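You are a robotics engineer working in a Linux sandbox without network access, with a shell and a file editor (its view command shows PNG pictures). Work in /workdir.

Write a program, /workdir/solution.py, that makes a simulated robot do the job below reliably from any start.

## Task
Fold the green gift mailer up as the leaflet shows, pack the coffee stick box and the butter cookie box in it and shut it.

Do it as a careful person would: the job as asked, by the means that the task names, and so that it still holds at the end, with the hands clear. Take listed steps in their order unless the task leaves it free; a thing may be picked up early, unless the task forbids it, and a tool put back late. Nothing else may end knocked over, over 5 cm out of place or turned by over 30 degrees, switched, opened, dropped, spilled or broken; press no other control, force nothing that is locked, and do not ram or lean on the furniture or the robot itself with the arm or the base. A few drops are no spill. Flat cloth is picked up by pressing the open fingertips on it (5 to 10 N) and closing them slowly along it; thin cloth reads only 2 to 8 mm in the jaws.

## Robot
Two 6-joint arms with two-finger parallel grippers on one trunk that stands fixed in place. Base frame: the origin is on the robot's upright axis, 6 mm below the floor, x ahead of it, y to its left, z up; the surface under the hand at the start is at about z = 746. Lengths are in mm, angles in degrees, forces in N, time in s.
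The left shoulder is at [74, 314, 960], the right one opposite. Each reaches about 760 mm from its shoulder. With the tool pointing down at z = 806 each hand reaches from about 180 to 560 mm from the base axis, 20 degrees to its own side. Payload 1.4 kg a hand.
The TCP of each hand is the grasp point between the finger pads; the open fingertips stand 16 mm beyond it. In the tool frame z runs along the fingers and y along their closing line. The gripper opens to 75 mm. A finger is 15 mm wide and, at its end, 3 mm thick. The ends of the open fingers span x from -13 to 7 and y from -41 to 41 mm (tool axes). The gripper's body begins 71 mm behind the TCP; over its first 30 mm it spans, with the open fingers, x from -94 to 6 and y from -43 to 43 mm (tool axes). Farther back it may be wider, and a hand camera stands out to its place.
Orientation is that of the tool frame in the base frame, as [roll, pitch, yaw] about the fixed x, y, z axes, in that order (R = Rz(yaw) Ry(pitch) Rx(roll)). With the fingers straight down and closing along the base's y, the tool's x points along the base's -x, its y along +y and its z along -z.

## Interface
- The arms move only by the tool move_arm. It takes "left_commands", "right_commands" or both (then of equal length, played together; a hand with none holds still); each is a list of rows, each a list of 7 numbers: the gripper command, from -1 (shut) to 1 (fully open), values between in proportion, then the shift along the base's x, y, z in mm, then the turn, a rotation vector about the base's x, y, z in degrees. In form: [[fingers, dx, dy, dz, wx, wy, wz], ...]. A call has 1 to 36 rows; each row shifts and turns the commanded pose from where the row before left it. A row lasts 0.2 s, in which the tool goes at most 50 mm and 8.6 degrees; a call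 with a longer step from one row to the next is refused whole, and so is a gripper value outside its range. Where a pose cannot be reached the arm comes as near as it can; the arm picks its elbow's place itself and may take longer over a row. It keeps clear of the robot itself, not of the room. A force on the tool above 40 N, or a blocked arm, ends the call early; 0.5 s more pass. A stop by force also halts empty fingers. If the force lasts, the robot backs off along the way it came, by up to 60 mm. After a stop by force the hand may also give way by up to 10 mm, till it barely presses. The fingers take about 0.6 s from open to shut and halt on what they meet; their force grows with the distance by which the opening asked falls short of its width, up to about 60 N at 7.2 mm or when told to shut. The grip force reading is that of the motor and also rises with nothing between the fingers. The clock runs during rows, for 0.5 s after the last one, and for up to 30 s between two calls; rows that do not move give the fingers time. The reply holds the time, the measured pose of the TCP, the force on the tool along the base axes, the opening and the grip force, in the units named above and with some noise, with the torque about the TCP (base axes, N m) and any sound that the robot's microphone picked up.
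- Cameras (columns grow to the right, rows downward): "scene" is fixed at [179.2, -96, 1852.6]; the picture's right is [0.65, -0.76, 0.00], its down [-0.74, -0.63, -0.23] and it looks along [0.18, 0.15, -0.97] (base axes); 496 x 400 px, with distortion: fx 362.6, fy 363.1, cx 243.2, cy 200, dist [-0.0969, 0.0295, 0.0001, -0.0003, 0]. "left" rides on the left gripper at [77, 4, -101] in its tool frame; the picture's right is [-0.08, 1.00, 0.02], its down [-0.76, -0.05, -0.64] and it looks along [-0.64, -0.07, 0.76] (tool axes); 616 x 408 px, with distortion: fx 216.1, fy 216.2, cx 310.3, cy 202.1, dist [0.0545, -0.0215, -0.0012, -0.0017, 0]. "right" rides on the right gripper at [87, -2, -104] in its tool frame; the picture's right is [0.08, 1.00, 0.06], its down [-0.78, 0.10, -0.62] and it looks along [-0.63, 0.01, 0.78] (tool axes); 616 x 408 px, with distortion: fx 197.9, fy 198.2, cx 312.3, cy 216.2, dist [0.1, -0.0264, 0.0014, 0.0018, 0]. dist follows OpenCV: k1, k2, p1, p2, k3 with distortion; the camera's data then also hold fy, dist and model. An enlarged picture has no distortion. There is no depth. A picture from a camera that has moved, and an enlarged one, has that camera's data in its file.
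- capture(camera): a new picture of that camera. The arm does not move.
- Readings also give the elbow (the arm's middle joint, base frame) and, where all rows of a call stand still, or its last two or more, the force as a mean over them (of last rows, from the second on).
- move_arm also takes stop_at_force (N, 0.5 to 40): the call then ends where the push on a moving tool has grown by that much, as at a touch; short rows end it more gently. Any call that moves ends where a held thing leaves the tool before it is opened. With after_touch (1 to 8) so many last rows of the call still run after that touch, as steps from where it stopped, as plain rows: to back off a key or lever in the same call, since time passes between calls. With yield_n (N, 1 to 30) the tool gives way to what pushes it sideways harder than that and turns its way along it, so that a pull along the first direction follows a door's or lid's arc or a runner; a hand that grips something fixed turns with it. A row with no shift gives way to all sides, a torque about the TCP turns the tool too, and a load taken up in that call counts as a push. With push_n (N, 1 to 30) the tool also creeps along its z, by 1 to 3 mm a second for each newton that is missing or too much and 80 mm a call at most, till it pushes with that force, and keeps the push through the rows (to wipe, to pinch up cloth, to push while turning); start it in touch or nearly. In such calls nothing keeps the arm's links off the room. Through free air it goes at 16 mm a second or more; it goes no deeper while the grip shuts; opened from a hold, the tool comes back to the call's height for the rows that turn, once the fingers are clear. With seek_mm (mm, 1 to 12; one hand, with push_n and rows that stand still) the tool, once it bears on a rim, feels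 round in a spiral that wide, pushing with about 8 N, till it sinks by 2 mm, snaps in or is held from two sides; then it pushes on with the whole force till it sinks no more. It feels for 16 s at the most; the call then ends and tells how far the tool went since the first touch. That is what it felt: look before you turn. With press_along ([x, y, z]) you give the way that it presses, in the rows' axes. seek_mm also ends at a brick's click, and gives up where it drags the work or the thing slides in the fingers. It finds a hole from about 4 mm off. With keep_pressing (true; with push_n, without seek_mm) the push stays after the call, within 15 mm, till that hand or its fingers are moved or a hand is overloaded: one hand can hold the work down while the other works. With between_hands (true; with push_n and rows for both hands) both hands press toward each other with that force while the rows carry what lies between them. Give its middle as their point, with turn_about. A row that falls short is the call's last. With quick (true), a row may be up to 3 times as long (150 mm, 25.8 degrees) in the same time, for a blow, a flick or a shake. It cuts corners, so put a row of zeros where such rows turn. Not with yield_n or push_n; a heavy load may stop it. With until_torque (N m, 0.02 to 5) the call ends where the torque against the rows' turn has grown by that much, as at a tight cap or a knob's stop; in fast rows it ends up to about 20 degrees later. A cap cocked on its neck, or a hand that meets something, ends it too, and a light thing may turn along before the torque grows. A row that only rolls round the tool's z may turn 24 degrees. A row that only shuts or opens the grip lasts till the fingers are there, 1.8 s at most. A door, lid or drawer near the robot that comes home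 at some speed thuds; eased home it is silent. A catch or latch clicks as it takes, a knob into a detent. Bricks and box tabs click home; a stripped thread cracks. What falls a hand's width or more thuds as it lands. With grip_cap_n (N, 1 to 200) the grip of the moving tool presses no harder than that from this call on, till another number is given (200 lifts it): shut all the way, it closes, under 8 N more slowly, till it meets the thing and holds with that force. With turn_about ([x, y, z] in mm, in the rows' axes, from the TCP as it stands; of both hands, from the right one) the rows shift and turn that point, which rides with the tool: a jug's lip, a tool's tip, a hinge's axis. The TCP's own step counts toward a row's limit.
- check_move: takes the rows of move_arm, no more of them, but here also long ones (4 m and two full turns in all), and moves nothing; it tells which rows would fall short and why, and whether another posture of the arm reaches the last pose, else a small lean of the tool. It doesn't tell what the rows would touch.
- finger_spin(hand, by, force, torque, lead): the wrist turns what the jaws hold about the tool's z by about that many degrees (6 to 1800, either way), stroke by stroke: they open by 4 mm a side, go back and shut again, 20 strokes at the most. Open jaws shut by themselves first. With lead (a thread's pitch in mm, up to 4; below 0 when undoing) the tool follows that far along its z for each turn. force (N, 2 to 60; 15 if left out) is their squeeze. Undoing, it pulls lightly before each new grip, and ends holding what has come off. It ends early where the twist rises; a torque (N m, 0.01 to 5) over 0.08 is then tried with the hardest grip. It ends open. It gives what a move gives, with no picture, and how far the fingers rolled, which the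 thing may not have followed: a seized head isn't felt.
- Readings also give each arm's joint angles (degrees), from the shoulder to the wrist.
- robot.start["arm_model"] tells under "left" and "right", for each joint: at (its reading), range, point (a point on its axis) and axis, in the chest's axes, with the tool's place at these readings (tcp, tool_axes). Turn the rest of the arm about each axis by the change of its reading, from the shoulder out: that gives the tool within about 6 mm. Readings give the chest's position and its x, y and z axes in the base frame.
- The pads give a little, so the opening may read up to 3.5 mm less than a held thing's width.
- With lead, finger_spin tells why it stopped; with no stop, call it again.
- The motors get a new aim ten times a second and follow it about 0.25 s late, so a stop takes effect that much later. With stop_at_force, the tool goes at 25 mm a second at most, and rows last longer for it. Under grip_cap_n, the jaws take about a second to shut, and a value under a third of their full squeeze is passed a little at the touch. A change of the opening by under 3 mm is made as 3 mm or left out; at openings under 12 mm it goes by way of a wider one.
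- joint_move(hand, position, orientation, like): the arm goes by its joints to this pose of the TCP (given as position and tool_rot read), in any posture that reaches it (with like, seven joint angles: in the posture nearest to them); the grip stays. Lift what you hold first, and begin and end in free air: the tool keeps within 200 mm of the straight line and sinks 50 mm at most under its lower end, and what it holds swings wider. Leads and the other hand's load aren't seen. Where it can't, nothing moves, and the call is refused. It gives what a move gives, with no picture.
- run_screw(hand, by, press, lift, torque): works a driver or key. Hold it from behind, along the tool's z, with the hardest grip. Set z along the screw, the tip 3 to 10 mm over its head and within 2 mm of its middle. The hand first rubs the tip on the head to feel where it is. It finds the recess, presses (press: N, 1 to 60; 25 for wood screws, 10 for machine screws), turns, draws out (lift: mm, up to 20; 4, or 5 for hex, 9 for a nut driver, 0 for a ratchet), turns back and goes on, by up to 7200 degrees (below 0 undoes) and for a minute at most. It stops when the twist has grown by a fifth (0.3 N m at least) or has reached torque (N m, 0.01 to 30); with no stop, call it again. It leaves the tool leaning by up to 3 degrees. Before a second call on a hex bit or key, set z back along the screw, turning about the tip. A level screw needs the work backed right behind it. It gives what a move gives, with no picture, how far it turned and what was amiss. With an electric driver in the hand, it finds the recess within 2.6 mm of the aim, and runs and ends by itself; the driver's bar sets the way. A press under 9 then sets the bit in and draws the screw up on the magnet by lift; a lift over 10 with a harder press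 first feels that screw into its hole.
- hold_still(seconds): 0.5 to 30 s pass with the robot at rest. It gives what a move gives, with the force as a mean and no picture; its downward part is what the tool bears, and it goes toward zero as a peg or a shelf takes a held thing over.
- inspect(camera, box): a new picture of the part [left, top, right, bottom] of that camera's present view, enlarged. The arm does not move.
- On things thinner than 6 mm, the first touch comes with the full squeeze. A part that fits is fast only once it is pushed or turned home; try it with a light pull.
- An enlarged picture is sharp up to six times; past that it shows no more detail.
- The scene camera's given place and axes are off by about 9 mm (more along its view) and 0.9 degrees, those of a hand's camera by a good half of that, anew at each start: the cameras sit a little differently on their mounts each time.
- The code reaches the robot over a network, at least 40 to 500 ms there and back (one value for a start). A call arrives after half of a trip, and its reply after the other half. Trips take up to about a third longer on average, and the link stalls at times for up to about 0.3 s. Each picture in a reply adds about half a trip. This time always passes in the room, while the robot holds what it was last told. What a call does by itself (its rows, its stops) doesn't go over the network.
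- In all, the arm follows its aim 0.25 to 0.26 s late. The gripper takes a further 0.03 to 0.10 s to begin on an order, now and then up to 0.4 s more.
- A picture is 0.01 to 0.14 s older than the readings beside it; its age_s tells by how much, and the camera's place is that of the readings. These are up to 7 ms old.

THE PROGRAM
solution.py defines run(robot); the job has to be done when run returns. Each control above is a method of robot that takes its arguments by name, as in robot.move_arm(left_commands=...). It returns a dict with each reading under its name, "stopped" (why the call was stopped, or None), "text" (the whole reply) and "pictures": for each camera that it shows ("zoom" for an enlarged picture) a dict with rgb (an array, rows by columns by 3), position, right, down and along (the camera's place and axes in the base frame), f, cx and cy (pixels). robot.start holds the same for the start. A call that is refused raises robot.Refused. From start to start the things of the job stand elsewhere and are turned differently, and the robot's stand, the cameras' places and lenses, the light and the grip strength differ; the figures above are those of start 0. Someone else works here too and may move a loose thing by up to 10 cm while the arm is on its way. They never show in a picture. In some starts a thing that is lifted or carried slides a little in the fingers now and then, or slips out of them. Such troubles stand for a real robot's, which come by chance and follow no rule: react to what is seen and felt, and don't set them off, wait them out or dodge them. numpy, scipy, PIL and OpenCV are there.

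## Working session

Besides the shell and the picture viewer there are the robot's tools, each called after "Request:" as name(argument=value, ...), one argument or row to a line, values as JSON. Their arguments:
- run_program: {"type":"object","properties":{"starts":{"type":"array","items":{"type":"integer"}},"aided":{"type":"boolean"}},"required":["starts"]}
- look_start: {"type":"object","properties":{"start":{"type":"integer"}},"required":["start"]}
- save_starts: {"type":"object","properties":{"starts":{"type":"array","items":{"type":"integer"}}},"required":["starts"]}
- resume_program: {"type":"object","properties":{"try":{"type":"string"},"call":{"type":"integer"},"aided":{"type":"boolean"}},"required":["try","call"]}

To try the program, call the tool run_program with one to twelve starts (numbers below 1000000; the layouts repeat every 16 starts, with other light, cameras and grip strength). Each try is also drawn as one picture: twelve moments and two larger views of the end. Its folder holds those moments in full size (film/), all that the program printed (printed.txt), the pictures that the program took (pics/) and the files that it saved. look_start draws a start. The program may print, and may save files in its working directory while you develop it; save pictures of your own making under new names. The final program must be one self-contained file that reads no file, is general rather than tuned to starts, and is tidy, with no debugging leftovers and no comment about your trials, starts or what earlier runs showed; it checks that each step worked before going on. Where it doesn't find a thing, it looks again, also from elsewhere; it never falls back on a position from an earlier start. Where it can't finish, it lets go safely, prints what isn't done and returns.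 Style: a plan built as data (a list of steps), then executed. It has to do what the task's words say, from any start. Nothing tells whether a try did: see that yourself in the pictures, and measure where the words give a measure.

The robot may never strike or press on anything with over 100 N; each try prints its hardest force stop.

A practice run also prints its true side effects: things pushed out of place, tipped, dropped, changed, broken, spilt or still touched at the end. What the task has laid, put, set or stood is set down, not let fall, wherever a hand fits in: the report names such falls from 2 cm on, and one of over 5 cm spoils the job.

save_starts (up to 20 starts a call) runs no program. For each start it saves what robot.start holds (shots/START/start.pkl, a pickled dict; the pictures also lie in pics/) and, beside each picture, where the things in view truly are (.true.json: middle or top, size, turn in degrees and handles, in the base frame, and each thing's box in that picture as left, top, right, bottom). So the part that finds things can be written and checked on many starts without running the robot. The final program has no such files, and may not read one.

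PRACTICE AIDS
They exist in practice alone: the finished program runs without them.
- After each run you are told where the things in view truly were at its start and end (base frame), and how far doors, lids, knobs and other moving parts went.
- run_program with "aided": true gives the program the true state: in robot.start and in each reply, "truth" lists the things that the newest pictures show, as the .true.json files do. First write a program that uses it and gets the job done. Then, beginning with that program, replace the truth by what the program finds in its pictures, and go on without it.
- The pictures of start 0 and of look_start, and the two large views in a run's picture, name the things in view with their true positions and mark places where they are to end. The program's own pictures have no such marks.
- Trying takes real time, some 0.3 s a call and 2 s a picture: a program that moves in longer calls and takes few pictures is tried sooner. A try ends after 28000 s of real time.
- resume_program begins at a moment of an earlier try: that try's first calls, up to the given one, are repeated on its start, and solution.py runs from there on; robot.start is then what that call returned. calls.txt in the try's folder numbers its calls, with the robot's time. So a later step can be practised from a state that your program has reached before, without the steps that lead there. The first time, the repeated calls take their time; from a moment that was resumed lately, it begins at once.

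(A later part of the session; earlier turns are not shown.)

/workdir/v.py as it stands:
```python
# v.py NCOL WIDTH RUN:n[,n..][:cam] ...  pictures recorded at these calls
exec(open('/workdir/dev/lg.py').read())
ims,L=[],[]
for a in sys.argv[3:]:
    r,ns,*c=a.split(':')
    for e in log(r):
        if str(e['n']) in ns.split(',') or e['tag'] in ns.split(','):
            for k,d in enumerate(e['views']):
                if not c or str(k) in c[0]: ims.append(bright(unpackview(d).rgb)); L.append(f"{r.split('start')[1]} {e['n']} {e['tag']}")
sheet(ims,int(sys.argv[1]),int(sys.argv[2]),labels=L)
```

```bash
cd /workdir && cat dev/plan.py
```

```text
# ---------------------------------------------------------------- the job

class Job(Hands):
    """The steps of the job. Each makes one attempt and tells whether its goal is reached."""

    def __init__(self, robot):
        super().__init__(robot)
        self.cartons = {"coffee": Carton("coffee stick box", (125, 46, 19), "brown"),
                        "cookie": Carton("butter cookie box", (115, 44, 19), "yellow")}
        self.table = self.best = self.goal = self.load = None

    def overviews(self):
        """Names the cameras as they come to overlook the table: the scene's, and then those of the raised hands."""
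        self.body.travel(self.place[2, 3] + 100, **{side: parked(self.body, side) for side in SIDES})
        yield "scene"
        for forward in (-15, 22):
            self.body.travel(self.place[2, 3] + 100, **{side: overlooking(side, forward) for side in SIDES})
            self.body.wait(0.5)
            yield from SIDES

    def find_blank(self):
        """Finds the flat blank, and corrects by it the place of the camera that shows it."""
        for camera in self.overviews():
            place, _ = spot_blank(self.body.view(camera))
            view = self.body.view(camera, corners_of(frames(place, {}))).find_card(place[:3, 3])
            sighting = Sighting([view], place, self.angles)
            sighting.measure({})
            place = sighting.place if np.linalg.norm(twist_between(self.place, sighting.place) * (1, 1, 1, 3, 3, 3)) > 3 else self.place
            share, _ = fit_to_blank(view, place)
            say('blank', camera, share, sighting.place[:3, 3], heading(sighting.place))
            if share > 0.5:
                self.place, self.body.cameras[camera].place = place, view.place
                anchor(self)  # dev
                return True
        return False

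    def learn_eye(self, side):
        return place_eye(self.body, side)

    def learn_arm(self, side, count):
        """Calibrates an arm on the blank, which must lie still meanwhile."""
        place = self.place
        agreed = calibrate(self.body, side, place, count)
        return self.find_blank() and agreed and self.place is place

    def survey(self):
        """Finds the boxes and the free part of the table, and chooses where to fold."""
        views = [self.body.view(camera).find_card(self.place[:3, 3]) for camera in self.overviews()]
        for view in views[1:]:
            fit_camera(view, frames(self.place, {}), [5, 5, 5, 1.5, 1.5, 1.5], (12, 8, 5, 3, 3))
        record(self, 'survey', views)  # dev
        if not all(carton.find(views, self.place[2, 3] - HALF) for carton in self.cartons.values()):
            return False
        self.table = Table(views, self.place, self.cartons.values())
        drift = np.mean([arm.terms(EASY)[:2] @ arm.errors for arm in self.body.arms.values()], 0)
        self.best = pose(p=(*(drift + (392, 0)), self.place[2, 3]))
        self.goal = self.table.work_place(self.best[:3, 3])
        say('goal', self.goal[:2, 3] - drift, heading(self.goal), 'drift', drift, 'crowding', self.table.crowding(self.goal))
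        return True

    def in_place(self, slack=1):
        off = twist_between(self.place, self.goal)
        say('  off', off[[0, 1, 5]])
        return np.linalg.norm(off[:2] / (10, 14)) < slack and abs(off[5]) < 3 * slack

    def place_blank(self, see):
        """Slides the blank by its side flaps to where both arms work well."""
        if see(self) and not self.in_place():
            way = self.table.way(self.place, self.goal)
            self.drag(10, 5, **{side: [apply(T, (10, sign(side) * 185, HALF)) for T in way] for side in SIDES})
            self.place = self.goal
            return see(self) and self.in_place()
        return self.in_place()

    def place_tray(self, slack, busy=None):
        """Sets the tray square before the robot, now that its lid takes no more room."""
        side = other(busy or "left")
        if not self.table.lack(apply(self.best, PANELS["floor"].outline), 15):
            self.goal = self.best
        if not self.in_place(slack):
            self.hold_wall(side)
            self.place = self.goal
            self.move(side, [self.pinching(side, self.angles)], 8)
            self.body.settle(side, within=2)
        if self.pinched:
            self.let_go(*self.pinched, gap=30, rise=60)
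            self.look(busy)
        return self.in_place(slack)

    def in_tray(self, carton):
        return carton.place is not None and (np.abs(apply(inv(self.place), carton.place[:3, 3])[:2]) < (50, 80)).all()

    def find_carton(self, carton):
        """Looks for a box whose place is not known, and gives it to the hand on its side."""
        if carton.place is None:
            views = [self.body.view(camera).find_card(self.place[:3, 3]) for camera in self.overviews()]
            record(self, 'refind', views)  # dev
            if not carton.find(views, self.place[2, 3] - HALF):
                return False
        if not self.in_tray(carton):
            carton.side = SIDES[int(apply(inv(self.goal), carton.place[:3, 3])[1] < 0)]
        return True

    def room_for(self, carton):
        """A map of the distance from the other box and from all that the mailer and the hands need."""
        others = [c.corners(c.place) for c in self.cartons.values() if c is not carton and c.place is not None]
        return self.table.apart_from(self.table.way(self.place, self.goal), self.angles, others)

    def draw_near(self, carton):
        """Drags a box by its top toward where its hand works with ease."""
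        top, room = apply(carton.place, carton.size * Z / 2), self.room_for(carton)
        wanted = vec(390, sign(carton.side) * 330, top[2]) - top
        ways = [np.linspace(0, 1, 8)[:, None] * (turn(Z * yaw) @ unit(wanted)) * min(np.linalg.norm(wanted), 130)
                for yaw in (0, 15, -15, 30, -30, 45, -45)]
        way = min(ways, key=lambda way: sum(self.table.lack(carton.rim(carton.place) + shift, 10, r)
                                            for shift in way for r in (room, None)))
        say('draw near', top, way[-1])
        carton.place = None
        if self.angles["back"] > 45:
            self.move(carton.side, [Station(self.wide(carton.side, self.body.arms[carton.side].aim))], 30)
        self.drag(5, 5 + 28 * (self.angles["back"] > 45), **{carton.side: top + way})

    def choose_grip(self, carton, places):
        """A grip with which the hand reaches the box and the first possible of some places for it; and that place."""
        def approach(T):
            return [T, pose(p=80 * Z) @ T, self.wide(carton.side, pose(p=80 * Z) @ T)]

        def possible(T):
            return all(self.body.arms[carton.side].reaches(P, 6) for P in approach(T)) and clears_robot(T)

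        grips = [grip for grip in carton.grips()
                 if possible(carton.place @ grip) and all(map(self.clears_mailer, approach(carton.place @ grip)))]
        return next(((grip, place) for choice in places for grip in grips for place in choice if possible(place @ grip)), (None, None))

    def see_carton(self, carton):
        """Takes a close look at a box on the table, and notes its print."""
        view = self.body.view(carton.side).find_card(carton.place[:3, 3])
        record(self, 'carton', [view], carton.name, carton.place)  # dev
        carton.place[2, 3] = self.place[2, 3] - HALF + carton.size[2] / 2
        place, score = carton.fit([view], carton.place, (0, -3, 3, -6, 6))
        judge_box(self, carton, place, score)  # dev
        if score < 0.18:
            carton.place = None
            raise Trouble(f"the {carton.name} is not where it was")
        carton.place, carton.print = place, carton.top(view, place)

    def pick_up(self, carton, grip):
        """Looks at a box from close by, and lifts it a little."""
        for _ in range(3):
            before = carton.place
            self.skirt(carton.side, Station(before @ pose(p=(20 * np.sign(grip[0, 0]), 0, 55)) @ grip, WIDE), 100)
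            self.see_carton(carton)
            if np.linalg.norm(twist_between(before, carton.place)) < 10:
                break
        self.take(carton, carton.place @ grip, WIDE)
        self.move(carton.side, [Station(pose(p=15 * Z) @ carton.place @ grip)], 8)
        self.check_load()

    def take(self, carton, T, gap):
        """Comes down to this pose of the tool and shuts the hand gently on the box."""
        self.move(carton.side, [Station(pose(p=35 * Z) @ T, gap), Station(T)])
        self.body.settle(carton.side, within=1.5)
        self.move(carton.side, [Station(T, 0)] * 3, squeeze=12)
        self.body.wait(0.5)
        self.load = (carton, T)
        self.check_load()

    def check_load(self):
        carton, _ = self.load
        say('  load', self.body.arms[carton.side].opening)
        if abs(self.body.arms[carton.side].opening + 1 - carton.size[1]) > 5:
            carton.place = self.load = None
            raise Trouble(f"the {carton.name} is not in the hand")

    def set_down(self, T, height):
        """Takes the box in the hand over a height to this pose of the tool, and lets it go there."""
        carton, _ = self.load
        self.reach(carton.side, Station(pose(p=6 * Z) @ T), height)
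        self.check_load()
        self.move(carton.side, [Station(T, None, -2 * Z)], 4)
        self.load = None
        self.move(carton.side, [Station(T, carton.size[1] + 10), Station(T), Station(T @ pose(p=-25 * Z))])

    def clear_way(self, name):
        """Puts a box aside if it lies where the blank or the hands will go."""
        carton = self.cartons[name]
        if not self.find_carton(carton):
            return False
        room = self.room_for(carton)
        if not self.table.lack(carton.rim(carton.place), 15, room):
            return True

        def cost(place):
            lack = self.table.lack(carton.rim(place), 35, room) + self.table.lack(carton.rim(place), 25)
            return 20 * lack + np.linalg.norm(place[:2, 3] - (390, sign(carton.side) * 330))

        spots = sorted((pose(turn(Z * yaw), (x, sign(carton.side) * y, carton.place[2, 3])) for x in range(270, 521, 25)
                        for y in range(230, 531, 20) for yaw in range(0, 180, 30)), key=cost)
        grip, spot = self.choose_grip(carton, [(T, T @ pose(turn(Z * 180))) for T in spots[:40]])
        if grip is None:
            self.draw_near(carton)
            return False
        say('aside', name, spot[:2, 3], heading(spot), cost(spot))
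        self.pick_up(carton, grip)
        self.set_down(spot @ grip, 25)
        carton.place = spot
        self.see_carton(carton)
        return True

    def pry_back_ear(self, side):
        ear = f"{side} back ear"
        if self.angles[ear] < 12:
            self.unsure = {ear: (0, 54)}
            self.pry(side, self.hinge(ear, x=76), 49.3, self.angles[ear], -X, 35, 42, 60)
            self.look()
        return self.angles[ear] >= 12

    def pry_front(self):
        if self.angles["front"] < 17:
            self.unsure = {"front": (0, 54)}
            self.pry("right", self.hinge("front", y=-28), 62.6, self.angles["front"], -Y, 25, 35, 45)
            self.look()
        return self.angles["front"] >= 17

    def fold_front(self):
        if self.angles["front"] < 84:
            self.unsure = {"front": (0, 120), "left front ear": (-45, 0), "right front ear": (-45, 0)}
            self.hold("left", (28, -20), 40)
            self.fold_over("right", self.hinge("front", y=-28), 62.6, self.angles["front"], 167, -Y, 35, 10, 7, 3, 60)
            self.look()
        return self.angles["front"] >= 84

    def fold_front_ear(self, side):
        ear = f"{side} front ear"
        if self.angles[ear] < 75:
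            self.unsure = {"front": (self.angles["front"] - 15, self.angles["front"] + 15), ear: (self.angles[ear] - 12, 120)}
            self.roll_front_ear(side)
            self.look()
        return self.angles[ear] >= 75

    def fold_back_ear(self, side):
        s, ear = sign(side), f"{side} back ear"
        if self.angles[ear] < 75:
            self.unsure = {ear: (0, 126)}
            self.hold(other(side), (40, -25 * s), 80, attitude(-s * Y, 30))
            self.fold_over(side, self.hinge(ear, x=76), 49.3, self.angles[ear], 156, -X, 12, 20, 3.5, 3, 80)
            self.look()
        return self.angles[ear] >= 75

    def right_front(self):
        """Holds a front wall that leans outward upright till its crease has given."""
        if self.angles["front"] < 80:
            self.unsure = {"front": (self.angles["front"] - 15, 96)}
            self.pinch_front_ear("right")
            self.bend("right", {"front": 96}, 4, (-50, -55))
            self.body.wait(30)
            self.let_go("right", gap=30, rise=55)
            self.look()
        return self.angles["front"] >= 80

    def locked(self, side):
        return self.angles[f"{side} outer"] > 80 and self.angles[f"{side} top"] + self.angles[f"{side} inner"] > 160

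    def fold_side(self, side):
        """Raises a side wall, rolls it over the ears and locks it, while the other hand holds the mailer."""
        holder = other(side)
        if not self.locked(side):
            if self.locked(holder):
                self.hold_wall(holder)
            else:
                self.raise_back(holder)
            self.unsure = {"back": (30, 96), f"{side} outer": (0, 96), f"{side} top": (0, 84), f"{side} inner": (0, 102)}
            self.curl(side)
            self.seat(side)
            self.let_go(holder, gap=30, rise=60)
        self.angles.update({f"{side} {name}": angle for name, angle in DOUBLE_WALL.items()}, front=90.0, back=90.0)
        self.unsure = {"lid": (-9, 15)}
        return self.look()

    def bed(self, carton):
        """The pose of a box in the middle of the tray, on top of what is there."""
        level = HALF + sum(c.size[2] for c in self.cartons.values() if c.packed)
        return self.place @ pose(turn(Z * 90), (9, 0, level + carton.size[2] / 2))

    def tilted(self, place):
        """The pose in which a box is held over its place in the tray, so that the wrist keeps off the lid."""
        return nudged(place, np.r_[5 * Z, -14 * self.place[:3, 1]])

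    def above(self, carton, out, gap=None):
        """The station in which a box's hand clears the tray's walls, so far out to its own side."""
        shift = self.place[:3, :3] @ (-16, sign(carton.side) * out, 88 - apply(carton.inside, CORNER)[2])
        return Station(pose(p=shift) @ self.place @ carton.inside, gap)

    def pack(self, name):
        """Lays a box into the tray and sees to it that it leaves room for the lid's wings."""
        carton = self.cartons[name]
        carton.packed = False
        self.place_tray(3)
        if self.find_carton(carton) and not self.in_tray(carton):
            grip, held = self.choose_grip(carton, [[self.tilted(self.bed(carton) @ pose(turn(Z * yaw))) for yaw in (0, 180)]])
            if grip is None:
                self.draw_near(carton)
                return False
            carton.inside = inv(self.place) @ held @ grip
            self.pick_up(carton, grip)
            self.skirt(carton.side, self.above(carton, ROUND_LID), 30)
            self.look(carton.side)
            self.place_tray(3, carton.side)
            self.check_load()
            self.move(carton.side, [self.above(carton, ROUND_LID), self.above(carton, 0)], 30)
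            self.set_down(self.place @ carton.inside, 83)
        elif carton.inside is not None:
            self.skirt(carton.side, self.above(carton, ROUND_LID, 60), 100)
        return carton.inside is not None and self.centre(carton)

    def centre(self, carton):
        """Looks at a box in the tray, and moves it to the middle unless it lies there."""
        bed, inside = self.bed(carton), self.place @ carton.inside
        self.move(carton.side, [self.above(carton, 0)])
        view = self.body.view(carton.side)
        place, score = carton.match(view, bed)
        record(self, 'carton', [view], carton.name, bed)  # dev
        judge_box(self, carton, place, score)  # dev
        carton.place = place if score > 0.48 else None
        carton.packed = score > 0.48 and np.abs(carton.corners(inv(self.place) @ place)[:, 1]).max() < 69.5
        if carton.place is not None and not carton.packed:
            off = (*(place - bed)[:2, 3], (heading(place) - heading(bed) + 90) % 180 - 90)
            self.take(carton, slid(bed, *off) @ inv(bed) @ inside, 60)
            self.set_down(inside, 0)
        self.move(carton.side, [self.above(carton, 0), self.above(carton, ROUND_LID)], 30)
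        self.unsure = {"lid": (-9, 15)}
        return self.look() and carton.packed

    def fold_wing(self, side):
        """Folds a wing of the lid to a right angle, while the other hand holds the lid by its tuck flap."""
        wing, rest = f"{side} wing", self.angles[f"{side} wing"]
        if rest < 84:
            if side in self.pinched:
                self.let_go(side, gap=30, rise=55)
                self.aside(side, height=UPRIGHT_LID)
            self.unsure = {"lid": (-9, 15), "tuck": (-12, 12), wing: (0, 120)}
            if other(side) not in self.pinched:
                self.hold_tuck(other(side))
            self.swing_wing(side, 169 if rest < 60 else 175)
            self.look()
        return self.angles[wing] >= 84

    def fold_tuck(self):
        if self.angles["tuck"] < 32:
            self.unsure = {"lid": (-9, 21), "tuck": (0, 66)}
            if "left" not in self.pinched:
                self.hold_tuck("left")
            if "right" not in self.holding:
                self.hold("right", (-10, -85, 65.3), 90)
            self.roll_tuck("left")
            self.aside("left", height=UPRIGHT_LID)
            self.look()
        return self.angles["tuck"] >= 32

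    def shut(self):
        if "right" not in self.holding:
            self.hold("right", (-10, -85, 65.3), 90)
        self.unsure = {"lid": (0, 93), "tuck": (30, 120)}
        self.draw_lid("left")
        self.aside("left")
        self.let_go("right")
        self.look()
        return self.angles["lid"] > 78

    def free_hands(self, sides):
        """Sets down what is carried, and lets go of the mailer."""
        if self.load:
            self.set_down(self.load[1], 90)
        for side in sides:
            if side in self.holding or side in self.pinched or self.tip(side)[2] < 100:
                self.let_go(side, gap=max(self.body.arms[side].opening + 8, 30 * (side in self.pinched)), rise=50)

    def withdraw(self):
        self.free_hands(SIDES)
        next(self.overviews())
        return True

    def recover(self):
        """Frees the hands and looks at the mailer. A raised back wall stays held, or the blank would tip over."""
        self.free_hands([side for side in SIDES if not self.holds_back(side)])
        if self.unsure:
            self.look()


Step = namedtuple("Step", "name action arguments tries")
PLAN = [
    *[Step(f"find the {side} fingertips in their camera", Job.learn_eye, (side,), 3) for side in SIDES],
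    Step("find the blank", Job.find_blank, (), 2),
    *[Step(f"get to know the {side} arm", Job.learn_arm, (side, 5), 3) for side in SIDES],
    Step("survey the table", Job.survey, (), 3),
    *[Step(f"get the {name} box out of the way", Job.clear_way, (name,), 7) for name in ("coffee", "cookie")],
    Step("slide the blank before the robot", Job.place_blank, (Job.find_blank,), 6),
    *[Step(f"calibrate the {side} arm", Job.learn_arm, (side, 11), 3) for side in SIDES],
    *[Step(f"lift the edge of the {side} back ear", Job.pry_back_ear, (side,), 12) for side in SIDES],
    Step("lift the edge of the front wall", Job.pry_front, (), 14),
    Step("fold the front wall up", Job.fold_front, (), 4),
    *[Step(f"fold the {side} front ear in", Job.fold_front_ear, (side,), 5) for side in SIDES],
    *[Step(f"fold the {side} back ear in", Job.fold_back_ear, (side,), 4) for side in SIDES],
    Step("set the front wall upright", Job.right_front, (), 6),
    Step("straighten the blank", Job.place_blank, (Job.look,), 5),
    *[Step(f"raise and lock the {side} side wall", Job.fold_side, (side,), 4) for side in SIDES],
    Step("straighten the tray", Job.place_tray, (1,), 4),
    *[Step(f"pack the {name} box", Job.pack, (name,), 9) for name in ("coffee", "cookie")],
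    Step("straighten the full tray", Job.place_tray, (2,), 4),
    *[Step(f"fold the lid's {side} wing", Job.fold_wing, (side,), 4) for side in SIDES],
    Step("fold the tuck flap", Job.fold_tuck, (), 3),
    Step("shut the lid", Job.shut, (), 3),
    Step("take the hands away", Job.withdraw, (), 3),
]


def attempt(job, action, *arguments):
    """True if the action reached its goal, False if not yet, and None if it ran into trouble."""
    try:
        return action(job, *arguments)
    except (Trouble, job.body.robot.Refused) as trouble:
        print(f"Trouble: {trouble}")
        troubled(job, trouble)  # dev
        return None


def execute(job, steps):
    for k, step in enumerate(steps):
        for _ in range(step.tries):
            keep(job, step)  # dev
            done = attempt(job, step.action, *step.arguments)
            if done:
                break
            if done is None:
                attempt(job, Job.recover)
        else:
            attempt(job, Job.withdraw)
            print("Not done:", "; ".join(left.name for left in steps[k:]))
            return
    print("The mailer is folded, packed and shut.")


def run(robot):
    execute(Job(robot), PLAN)
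```

```bash
cd /workdir && cat mk.sh o.sh && cat dev/devtools.py && ./o.sh 051_start49 'xxxx' 'left side wall' | head -60
```

```text
#!/bin/bash
# mk.sh 'extra python' [checkpoint.pkl ...]
cd /workdir
X="$1"; shift
{ for f in $(cat dev/ORDER); do cat dev/$f.py; done; cat dev/devtools.py; echo "CKS=["; for c in "$@"; do echo "'$(base64 -w0 $c)',"; done; echo "]"; echo -e "$X"; } > solution.py
python3 -m py_compile solution.py
#!/bin/bash
# o.sh RUN_start [grep -v pattern] [from-line pattern]
cd /workdir; sed -E 's/  +/ /g; s/\[ /[/g; s/ \]/]/g' runs/$1/out.txt | sed -n "/${3:-.}/,\$p" | grep -Ev "${2:-^$}" | cut -c1-200


import pickle, time, base64, zlib, traceback
np.set_printoptions(precision=1,suppress=True,linewidth=200)
_OUT=None; DEV={'truth':{},'n':0,'log':[],'t0':time.time(),'troubles':0,'step':None,'try':0,'pics':{}}
STOP_AT=None; MAX_TROUBLE=2; MAX_TRY={}
def say(*a):
    global _OUT
    if _OUT is None: _OUT=open('out.txt','w')
    print(f"[{DEV['n']}]",*[round(float(x),2) if isinstance(x,(float,np.floating)) else x for x in a],file=_OUT,flush=True)
STD=('position','tool_rot','contact_force','ft_torque','opening','gripper_force','joint angles','elbow','mean force','axes','z of','time','text','pictures','stopped','truth','taken','enlarged')
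class Stop(Exception): pass
class Spy:
    def __init__(s,robot): s._r=robot; s.start=robot.start; s.Refused=robot.Refused
    def __getattr__(s,n):
        f=getattr(s._r,n)
        def g(**k):
            r=f(**k); DEV['n']+=1
            if n not in('inspect','capture'):
                ex={k:v for k,v in r.items() if not k.endswith(STD)}
                if r['stopped'] or ex: say('NOTE',r['stopped'],ex)
                DEV['fresh']=False
            else:
                if not DEV.get('fresh'): DEV['truth']={}
                DEV['fresh']=True
                DEV['truth'].update({t['name'].replace('green gift mailer','').strip():t for t in r.get('truth') or []})
            return r
        return g
SHORT={'front wall':'front','back wall':'back','tuck flap':'tuck','lid':'lid'}
for _s in SIDES: SHORT.update({f'{_s} outer wall':f'{_s} outer',f'{_s} wall top':f'{_s} top',f'{_s} inner wall':f'{_s} inner',f'{_s} lid wing':f'{_s} wing',f'{_s} front ear':f'{_s} front ear',f'{_s} back ear':f'{_s} back ear'})
def nick(n): return n.replace('left ','L').replace('right ','R').replace('front ear','fe').replace('back ear','be')
def brief(A): return ' '.join(f"{nick(n)}={A[n]:.0f}" for n in CREASES if n in A)
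def true_angles(T): return {SHORT[n]:t['now'] for n,t in T.items() if n in SHORT}
def true_place(T):
    m=T['']; P=pose(turn(Z*(m['yaw']+90)),m['centre'])
    A,B=[vec(0,0),vec(4,0)*0],[m['centre'][:2]]*2
    pl=frames(np.eye(4),true_angles(T))
    for n,t in T.items():
        if n in SHORT and all(a in true_angles(T) for a in ancestors(SHORT[n])) and ('outer' in n or n in('front wall','back wall') or 'top' in n or 'inner' in n):
            A.append(apply(pl[SHORT[n]],PANELS[SHORT[n]].pivot)[:2]); B.append(t['pivot'][:2])
    A,B=np.array(A),np.array(B)
    if len(A)>3:
        a,b=A-A.mean(0),B-B.mean(0); h=math.degrees(math.atan2((a[:,0]*b[:,1]-a[:,1]*b[:,0]).sum(),(a*b).sum()))
        R=turn(Z*h); P=pose(R,(*(B.mean(0)-R[:2,:2]@A.mean(0)),m['centre'][2]))
    return P
def anchor(job):
    if '' in DEV['truth']: job.corr=job.place@inv(true_place(DEV['truth']))
def packview(v): return dict(png=cv2.imencode('.png',v.rgb)[1],blocked=np.packbits(v.blocked),white=v.white,**{k:getattr(v,k) for k in('size','f','centre','dist','widest','place')})
def unpackview(d):
    v=object.__new__(View); v.__dict__.update(d); v.rgb=cv2.imdecode(d['png'],1); v.smooth=cv2.GaussianBlur(v.rgb.astype(np.float32),(0,0),0.7)
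    v.blocked=np.unpackbits(d['blocked'])[:v.rgb.shape[0]*v.rgb.shape[1]].reshape(v.rgb.shape[:2]); return v
def record(job,tag,views,*more):
    DEV['log'].append(dict(tag=tag,n=DEV['n'],views=[packview(v) for v in views],truth=dict(DEV['truth']),place=job.place,angles=dict(job.angles),unsure=dict(job.unsure),corr=getattr(job,'corr',None),more=more))
def judge(job,sighting,share):
    vs=[copy.copy(v) for v in sighting.views]
    for v,g in zip(vs,sighting.given): v.place=g
    record(job,'look',vs,sighting.place,dict(sighting.angles),share); T=DEV['truth']; A=true_angles(T)
    err=twist_between(job.corr@true_place(T),sighting.place)[[0,1,2,5]] if '' in T and hasattr(job,'corr') else None
    say('LOOK',share,'moved',twist_between(job.place,sighting.place)[[0,1,5]],'err',err,*([f"tilt {T['']['tilt']}"] if T.get('',{}).get('tilt') else []),
        *[f"{nick(n)} {a:.0f}/{A.get(n,np.nan):.0f}"+('' if n in job.unsure else '!') for n,a in sighting.angles.items() if n in job.unsure or abs(A.get(n,a)-a)>5])
def judge_box(job,c,place,score):
    t=DEV['truth'].get(c.name); err=None
    if t and hasattr(job,'corr'):
        P=job.corr@pose(turn(Z*t['yaw']),t['centre']); err=np.r_[apply(inv(P),place[:3,3]),(heading(place)-heading(P)+90)%180-90]
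    say('BOX',c.name[:6],score,apply(inv(job.place),place[:3,3]),'err',err,t and t.get('tilt'))
def peek(job,tag,*cams):
    vs=[job.body.view(c,corners_of(frames(job.place,{})) if c=='scene' else None) for c in (*cams,'scene')]
    record(job,tag,vs); T=DEV['truth']
    moved=twist_between(job.place,job.corr@true_place(T))[[0,1,2,5]] if '' in T and hasattr(job,'corr') else None
    say('PEEK',tag,'moved',moved,'tilt',T.get('',{}).get('tilt'),brief({n:a for n,a in true_angles(T).items() if abs(a-job.angles[n])>3}))
def troubled(job,trouble):
    say('TROUBLE',trouble); peek(job,'trouble',*SIDES); DEV['troubles']+=1
    if DEV['troubles']>MAX_TROUBLE: raise Stop()
def plain(o):
    if isinstance(o,dict): return {k:plain(v) for k,v in o.items()}
    if isinstance(o,(list,tuple)): return type(o)(plain(v) for v in o)
    if isinstance(o,Spy): return None
    if callable(o) and hasattr(o,'__name__'): return {'__f':o.__name__}
    if isinstance(o,View): return {'__c':'View',**{k:v for k,v in o.__dict__.items() if k not in('rgb','smooth','card','votes')}}
    if isinstance(o,Table): return {'__c':'Table','shape':o.shape,'free':(o.room>0).astype(np.uint8)}
    if type(o).__name__ in globals() and hasattr(o,'__dict__'): return {'__c':type(o).__name__,**plain(o.__dict__)}
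    return o
def unplain(o):
    if isinstance(o,(list,tuple)): return type(o)(unplain(v) for v in o)
    if isinstance(o,dict):
        if '__f' in o: return globals()[o['__f']]
        d={k:unplain(v) for k,v in o.items() if k!='__c'}
        if '__c' in o:
            x=object.__new__(globals()[o['__c']]); x.__dict__.update(d)
            if o['__c']=='Table': x.room=x.distances(x.free)
            return x
        return d
    return o
def keep(job,step):
    k=PLAN.index(step); DEV['try']=DEV['try']+1 if DEV['step']==k else 1; DEV['step']=k
    job.body.wait(0.5); r=job.body.reply
    open(f"ck_{DEV['n']}.pkl",'wb').write(zlib.compress(pickle.dumps(dict(job=plain(job),step=step.name,n=DEV['n'],key=(r['time'],*r['left_position'],*r['right_position'])))))
    say('STEP',k,step.name,'try',DEV['try'],'time',r['time'],'real',round(time.time()-DEV['t0']))
    if (STOP_AT and STOP_AT in step.name) or any(w in step.name and DEV['try']>m for w,m in MAX_TRY.items()): raise Stop()
def restore(robot):
    r=robot.start; key=np.array((r['time'],*r['left_position'],*r['right_position']))
    d=min((pickle.loads(zlib.decompress(base64.b64decode(c))) for c in CKS),key=lambda d:np.abs((np.array(d['key'])-key)*(.1,1,1,1,1,1,1)).sum())
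    job=unplain(d['job']); job.body.robot=robot; job.body.take(r); DEV['n']=d['n']; say('RESUMED',np.array(d['key'])-key)
    return job,[s.name for s in PLAN].index(d['step'])
def patch(job): pass
_print=print
def print(*a,**k):
    if k: _print(*a,**k)
    elif 'Trouble' not in a[0]: say(*[str(x)[:60] for x in a])
def run(robot):
    robot=Spy(robot)
    try:
        job,k=(Job(robot),0) if 'arm_model' in robot.start and robot.start['time']==0 else restore(robot)
        patch(job); execute(job,PLAN[k:])
    except Stop: say('STOPPED')
    except Exception: say(traceback.format_exc())
    say('END real',round(time.time()-DEV['t0']))
    pickle.dump(DEV['log'],open('log.pkl','wb'))
[677] STEP 21 raise and lock the left side wall try 1 time 1162.6 real 1156
[686] pinched 2.0
[693] LOOK 0.86 moved [0.5 1.7 0.1] err [0.6 1.2 0. -0.] back 26/26 lid 0/0 Lbe 90/nan
[701] pinched 2.2
[710] LOOK 0.87 moved [0. -1.7 0.7] err [0.2 -0.5 0. -0.1] back 59/59 lid 0/0 Lfe 96/90! Rbe 74/nan
[720] pinched 2.2
[729] LOOK 0.84 moved [-0.2 1.4 -0.4] err [-0.3 0.7 0. -0.2] back 86/87 lid 1/0 Lbe 76/nan
[735] fol [-15. 203. 11.3] [-1.4 2.6 -1.3] 0.69 0.0
[737] PEEK rocked moved [1.5 -3.1 9. 0.8] tilt 6 Router=6
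[740] fol [-15. 195.5 32.6] [-0.7 2.4 -0.8] 1.23 0.0
[742] fol [-15. 181.3 55.9] [-0.3 -1.1 -0.3] 1.74 0.0
[743] fol [-15. 165.4 72.1] [-1.1 -0.1 -3.2] 1.88 10.0
[744] fol [-15. 147.3 85.6] [-2.4 0.7 -2.6] 2.29 39.8
[745] fol [-15. 127. 94.4] [-4.3 -2.6 0.8] 2.69 70.0
[746] fol [-15. 105.7 98.1] [-4.9 0.6 -3.8] 2.33 74.0
[747] fol [-15. 84.7 96.8] [-2.1 6. -7.2] 2.19 74.2
[748] fol [-15. 84.7 96.8] [-2.7 4. -6.9] 2.11 74.2
[749] fol [-15. 65.3 90.8] [-2.5 4.9 -6.3] 1.7 74.2
[750] fol [-15. 57.4 90.1] [0.5 1.3 -2.7] 0.74 68.2
[751] fol [-15. 49.6 87.1] [1. 1. 0.3] 0.27 56.2
[752] fol [-15. 45.1 79.3] [-0.8 1.5 -1.] 0.6 51.4
[753] fol [-15. 42. 69.1] [-1.3 1.9 -1.4] 0.64 51.4
[754] fol [-15. 41.3 58.9] [-1.3 1.9 -1.1] 0.56 48.2
[755] fol [-15. 43.5 47.3] [-1.5 0.4 -1.5] 0.54 45.4
[756] fol [-15. 48.7 36.5] [-1.2 0.2 0.2] 0.38 40.3
[757] fol [-15. 56.7 27.3] [-0.2 -0.7 1.8] 0.62 32.3
[759] PEEK curled moved [-0.7 -5.7 0. 3.4] tilt 0 Lbe=94 Louter=4 Ltop=145 Linner=10 Rbe=73
[761] seat 20 4 60 2 2.8 [-11.1 79.9 25.6]
[762] seat 10 0 60 2 2.3 [-10.6 80.7 25.3]
[762] TROUBLE the left side wall did not roll over
[765] PEEK trouble moved [0.9 -3.6 0. 1.9] tilt 0 Lfe=91 Lbe=92 Louter=5 Ltop=86 Linner=7
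[770] LOOK 0.68 moved [0.6 -2.8 1.6] err [-0.8 0.3 0. -0.1] back 87/88 Louter 9/nan Ltop 25/86 Linner 70/7
[771] STEP 21 raise and lock the left side wall try 2 time 1291.5 real 1399
[777] fol [-15. 147.1 53.6] [-3.9 -4.2 3.4] 1.8 73.6
[779] PEEK rocked moved [0.8 -0.5 0. 0.2] tilt 0 Lfe=88 Lbe=91 Louter=6 Ltop=87 Linner=8
[782] fol [-15. 141.9 60.8] [-3. -2.5 0.8] 0.96 73.6
[783] fol [-15. 134. 69.4] [-0.9 -0.9 -1.3] 0.38 73.6
[784] fol [-15. 124.7 76.8] [-0.4 0.4 -1.8] -0.04 73.6
[785] fol [-15. 114.3 82.9] [-1.1 0.5 0.8] -0.19 73.6
[786] fol [-15. 102.9 87.5] [-0.7 -0.3 -0.] 0.25 73.6
[787] fol [-15. 90.7 90.4] [-0.7 0.2 0.1] 0.19 73.6
[788] fol [-15. 78.1 91.5] [-0.8 1.6 0.1] 0.35 73.6
[789] fol [-15. 65.3 90.8] [-1.2 3.1 -2.] 0.85 73.6
[790] fol [-15. 57.4 90.1] [-1.7 1.4 -0.4] 0.87 67.6
[791] fol [-15. 49.6 87.1] [-2.2 2. -1.8] 1.03 55.7
[792] fol [-15. 45.1 79.3] [-1.1 -0.2 0.2] 0.95 50.8
[793] fol [-15. 42. 69.1] [0.1 1.2 1.3] 1.15 50.8
[794] fol [-15. 41.3 58.9] [0.8 0.9 0.1] 1.52 50.8
[795] fol [-15. 43.5 47.3] [-5.4 3. -4.5] 1.74 45.6
[796] fol [-15. 48.7 36.5] [0.5 -1.1 -0.8] 0.88 39.6
[797] fol [-15. 56.7 27.3] [-0.8 -1.4 2.1] 0.88 31.6
[799] PEEK curled moved [0.9 -1.8 0. 1.1] tilt 0 Lfe=88 Lbe=91 Louter=4 Ltop=86 Linner=10
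[801] seat 20 4 60 2 2.4 [-11.6 84.1 19.1]
[802] seat 10 0 60 2 2.0 [-11.5 84.1 18.9]
[802] TROUBLE the left side wall did not roll over
[805] PEEK trouble moved [2.6 -1. 0. 0.2] tilt 0 Lfe=89 Lbe=91 Louter=4 Ltop=86 Linner=10
[810] LOOK 0.65 moved [3.4 1. 0.2] err [0.7 2.1 0. -0.] back 87/89 Louter 9/nan Ltop 25/86 Linner 72/10
[811] STEP 21 raise and lock the left side wall try 3 time 1342.1 real 1494
[817] fol [-15. 146. 53.1] [-3.3 -4. 6.5] 1.83 74.2
[819] PEEK rocked moved [-0.8 -2. 0. 0.] tilt 0 Lfe=89 Lbe=91 Louter=5 Ltop=86 Linner=10
```

```bash
cd /workdir && cat dev/base.py | sed -n 60,129p && python3 v.py 2 760 051_start49:737,rocked 051_start49:759,curled; for r in runs/050_start*; do echo $r; grep -A19 'PEEK rocked' $r/out.txt | grep -E 'PEEK|TROUB' | sed -E 's/  +/ /g' | cut -c1-170; done
```

```text
def about(point, axis, degrees):
    """The motion that turns about an axis through a point."""
    R = turn(np.asarray(axis, float) * degrees)
    return pose(R, np.asarray(point, float) - R @ np.asarray(point, float))


def axes(z, x):
    """Tool axes with the fingers along z and the camera's side toward x."""
    z = unit(z)
    x = unit(np.asarray(x, float) - z * np.dot(x, z))
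    return np.column_stack([x, cross(z, x), z])


def heading(T):
    return math.degrees(math.atan2(T[1, 0], T[0, 0]))


def spaced(low, high, step):
    return np.linspace(low, high, 1 + math.ceil(abs(high - low) / step)).tolist()


def block(xs, ys, zs):
    return np.array([(x, y, z) for x in xs for y in ys for z in zs], float)


class Chain:
    """Forward and inverse kinematics of one arm."""
    USED = [0, 1, 3, 4, 5, 6]
    STRAIGHT_ELBOW = 20

    def __init__(self, start, side):
        model = start["arm_model"][side]
        self.chest = pose(np.array(start["chest axes"], float).T, start["chest position"])
        self.at = np.array(model["at"])[self.USED]
        self.low, self.high = (np.array(model["range"])[self.USED] + (1, -1)).T
        self.low[2] = self.STRAIGHT_ELBOW
        self.point = np.array(model["point"])[self.USED]
        self.axis = np.array([unit(model["axis"][i]) for i in self.USED])
        self.tool = pose(Rot.from_matrix(np.array(model["tool_axes"]).T).as_matrix(), model["tcp"])

    def forward(self, q):
        """The tool's pose, and a point on each joint's axis and its direction."""
        T, points, directions = self.chest, [], []
        for point, axis, change in zip(self.point, self.axis, q - self.at):
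            points.append(T[:3, :3] @ point + T[:3, 3])
            directions.append(T[:3, :3] @ axis)
            T = T @ about(point, axis, change)
        return T @ self.tool, np.array(points), np.array(directions)

    def jacobian(self, q):
        """The tool's pose and its change (mm, degrees) for a degree of each joint."""
        T, points, directions = self.forward(q)
        return T, np.vstack([np.radians(np.cross(directions, T[:3, 3] - points)).T, directions.T])

    def solve(self, goal, q):
        """Joint angles near q for a pose, and by how much they miss it."""
        weight = vec(1, 1, 1, 3, 3, 3)
        for _ in range(40):
            T, J = self.jacobian(q)
            miss = np.r_[goal[:3, 3] - T[:3, 3], turn_of(goal[:3, :3] @ T[:3, :3].T)] * weight
            if np.linalg.norm(miss) < 0.05:
                break
            J = J * weight[:, None]
            step = np.linalg.solve(J.T @ J + (0.02 + 0.05 * np.linalg.norm(miss)) * np.eye(6), J.T @ miss)
            moved = np.clip(q + step * min(1, 25 / np.abs(step).max()), self.low, self.high)
            if np.abs(moved - q).max() < 1e-3:
                break
            q = moved
        return q, np.linalg.norm(miss)
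runs/050_start49
[709] PEEK rocked moved [ 1.4 -2.8 10. 0.5] tilt 6 Router=6
[730] PEEK curled moved [-1.5 -5.2 0. 1.9] tilt 0 Lfe=89 Lbe=93 Louter=89 Ltop=50 Linner=99
runs/050_start52
[605] PEEK rocked moved [ 5.5 -2.7 11. -0.4] tilt 6 Router=6
[625] TROUBLE a move ended early: stopped in row 1 (left hand): the force on the tool passed its limit at 63 N (the readings are from after the stop); the commanded pose 
[628] PEEK trouble moved [ 15.5 -35. 2. 5.7] tilt 1 Lbe=100 Louter=90 Ltop=18 Rfe=108 Rbe=82
runs/050_start53
[687] PEEK rocked moved [ 2.1 -3.5 10. 0.9] tilt 6 Router=6
[707] PEEK curled moved [ 1.3 -4.1 0. 1.2] tilt 0 Lbe=90 Louter=90 Ltop=95 Linner=50
[726] PEEK rocked moved [0.7 3.1 8. 0.6] tilt 5 
[746] PEEK curled moved [1.1 3. 0. 0.3] tilt 0 Rbe=92 Router=90 Rtop=99 Rinner=47
runs/050_start54
[581] PEEK rocked moved [ 1.2 -3. 11. 1.3] tilt 7 Router=7
[601] PEEK curled moved [10.9 -7.5 0. -2.9] tilt 0 Lbe=93 Louter=90 Ltop=99 Linner=48
[625] PEEK rocked moved [2.9 1.9 8. 0.1] tilt 5 
[645] PEEK curled moved [ 2.8 1.2 0. -0.2] tilt 0 Rbe=91 Router=90 Rtop=99 Rinner=48
runs/050_start55
[623] PEEK rocked moved [ 3. -3. 10. 0.3] tilt 6 Router=6
[643] PEEK curled moved [ 1.2 -4.5 0. 0.2] tilt 0 Lbe=93 Louter=90 Ltop=99 Linner=43
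[677] PEEK rocked moved [2.4 1.3 9. 0.2] tilt 6 lid=-0
[697] PEEK curled moved [1.7 2. 0. 0.1] tilt 0 Rbe=92 Router=90 Rtop=99 Rinner=46
runs/050_start56
runs/050_start58
runs/050_start59
[615] PEEK rocked moved [ 6.1 -2.3 11. -0.6] tilt 6 Router=6
[636] PEEK curled moved [ 1.5 -6.7 0. 4. ] tilt 0 Lbe=93 Louter=90 Ltop=99 Linner=49 Rfe=95 Rbe=73
[663] PEEK rocked moved [-1.2 2.3 9. -0.2] tilt 6 
[683] PEEK curled moved [-0.8 2.3 0. -0.1] tilt 0 Rbe=91 Router=90 Rtop=99 Rinner=45
runs/050_start61
runs/050_start62
[603] PEEK rocked moved [ 2.9 -2.7 10. 0.2] tilt 6 Router=6
[626] PEEK curled moved [ 11.4 -18.9 0. -0.7] tilt 0 Lbe=102 Louter=71 Ltop=96 Linner=8 Rfe=95 Rbe=74
runs/050_start63
```

View /workdir/pics/m.png

```text
read_image /workdir/pics/m.png failed: ret.returncode=1, ret.stderr=b'convert: the picture is 1520x4128 pixels; each side may be at most 4096\n'
```

```bash
cd /workdir && cat v.py; python3 v.py 2 760 051_start49:737 051_start49:759; sed -n 1,60p dev/vision.py
```

```text
# v.py NCOL WIDTH RUN:n[,n..][:cam] ...  pictures recorded at these calls
exec(open('/workdir/dev/lg.py').read())
ims,L=[],[]
for a in sys.argv[3:]:
    r,ns,*c=a.split(':')
    for e in log(r):
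        if str(e['n']) in ns.split(',') or e['tag'] in ns.split(','):
            for k,d in enumerate(e['views']):
                if not c or str(k) in c[0]: ims.append(bright(unpackview(d).rgb)); L.append(f"{r.split('start')[1]} {e['n']} {e['tag']}")
sheet(ims,int(sys.argv[1]),int(sys.argv[2]),labels=L)


# ---------------------------------------------------------------- the mailer's shape
# The mailer's frame lies in the middle plane of its floor: x toward the lid, y to the left, z up.

HALF = 1.5


class Panel:
    """A stiff piece of the blank: its outline, which of its edges are cut, and its crease."""

    def __init__(self, parent, pivot, axis, outline, creases):
        self.parent, self.pivot, self.axis = parent, vec(*pivot, 0), vec(*axis, 0)
        self.outline = np.array([(x, y, 0) for x, y in outline], float)
        ends = np.roll(self.outline, -1, 0)
        sense = np.sign(np.cross(self.outline, ends)[:, 2].sum())
        self.outward = np.array([sense * unit(cross(b - a, Z)) for a, b in zip(self.outline, ends)])
        self.limit = (self.outward * self.outline).sum(1)
        points, normals, cut = [], [], []
        for i, (a, b) in enumerate(zip(self.outline, ends)):
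            count = int(np.linalg.norm(b - a) / 5)
            points += [a + (b - a) * (k + 0.5) / count for k in range(count)]
            normals += [self.outward[i]] * count
            cut += [i not in creases] * count
        self.points, self.normals, self.cut = np.array(points), np.array(normals), np.array(cut)


def make_panels():
    def both(half):
        return half + [(x, -y) for x, y in reversed(half)]

    panels = {
        "floor": Panel(None, (0, 0), (1, 0), both([(-54, 88), (54, 88)]), (0, 1, 2, 3)),
        "front": Panel("floor", (-54, 0), (0, 1), both([(-116.6, 85.2), (-54, 85.2)]), (0, 1, 2)),
        "back": Panel("floor", (54, 0), (0, -1), both([(54, 85.2), (117, 85.2)]), (0, 1, 2, 3)),
        "lid": Panel("back", (117, 0), (0, -1), both([(117, 76.5), (221.4, 76.5)]), (0, 1, 2, 3)),
        "tuck": Panel("lid", (221.4, 0), (0, -1), both([(221.4, 72.2), (254, 72.2), (263, 70.4), (270.5, 65.5),
                                                       (275.5, 58), (277.3, 49.5)]), (11,)),
    }
    for side, s in zip(SIDES, (1, -1)):
        def add(name, parent, crease, outline, creases):
            panels[f"{side} {name}"] = Panel(parent, (0, s * crease), (s, 0), [(x, s * y) for x, y in outline], creases)

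        ear = [(56.8, 85), (56.8, 130.5), (60.5, 134.3), (99, 134.3), (113, 110), (115, 85)]
        add("front ear", "front", 85, [(-x, y) for x, y in ear], (5,))
        add("back ear", "back", 85, ear, (5,))
        add("outer", "floor", 88, [(-55, 88), (-55, 151.2), (55, 151.2), (55, 88)], (1, 3))
        add("top", f"{side} outer", 151.2, [(-51.2, 151.2), (-51, 158.1), (51, 158.1), (51.2, 151.2)], (1, 3))
        add("inner", f"{side} top", 158.1, [(-51, 158.1), (-48, 218.2), (48, 218.2), (51, 158.1)], (3,))
        add("wing", "lid", 76.5, [(118.6, 76.5), (120.5, 86), (124.3, 95), (129.5, 103.3), (136.3, 111), (147, 120.5),
                                  (163, 130.3), (195, 130.3), (214.2, 76.5)], (8,))
    return panels


PANELS = make_panels()
CREASES = [name for name in PANELS if name != "floor"]


def frames(place, angles):
    """For each panel, the pose that takes its points from the flat blank to where they are now."""
```

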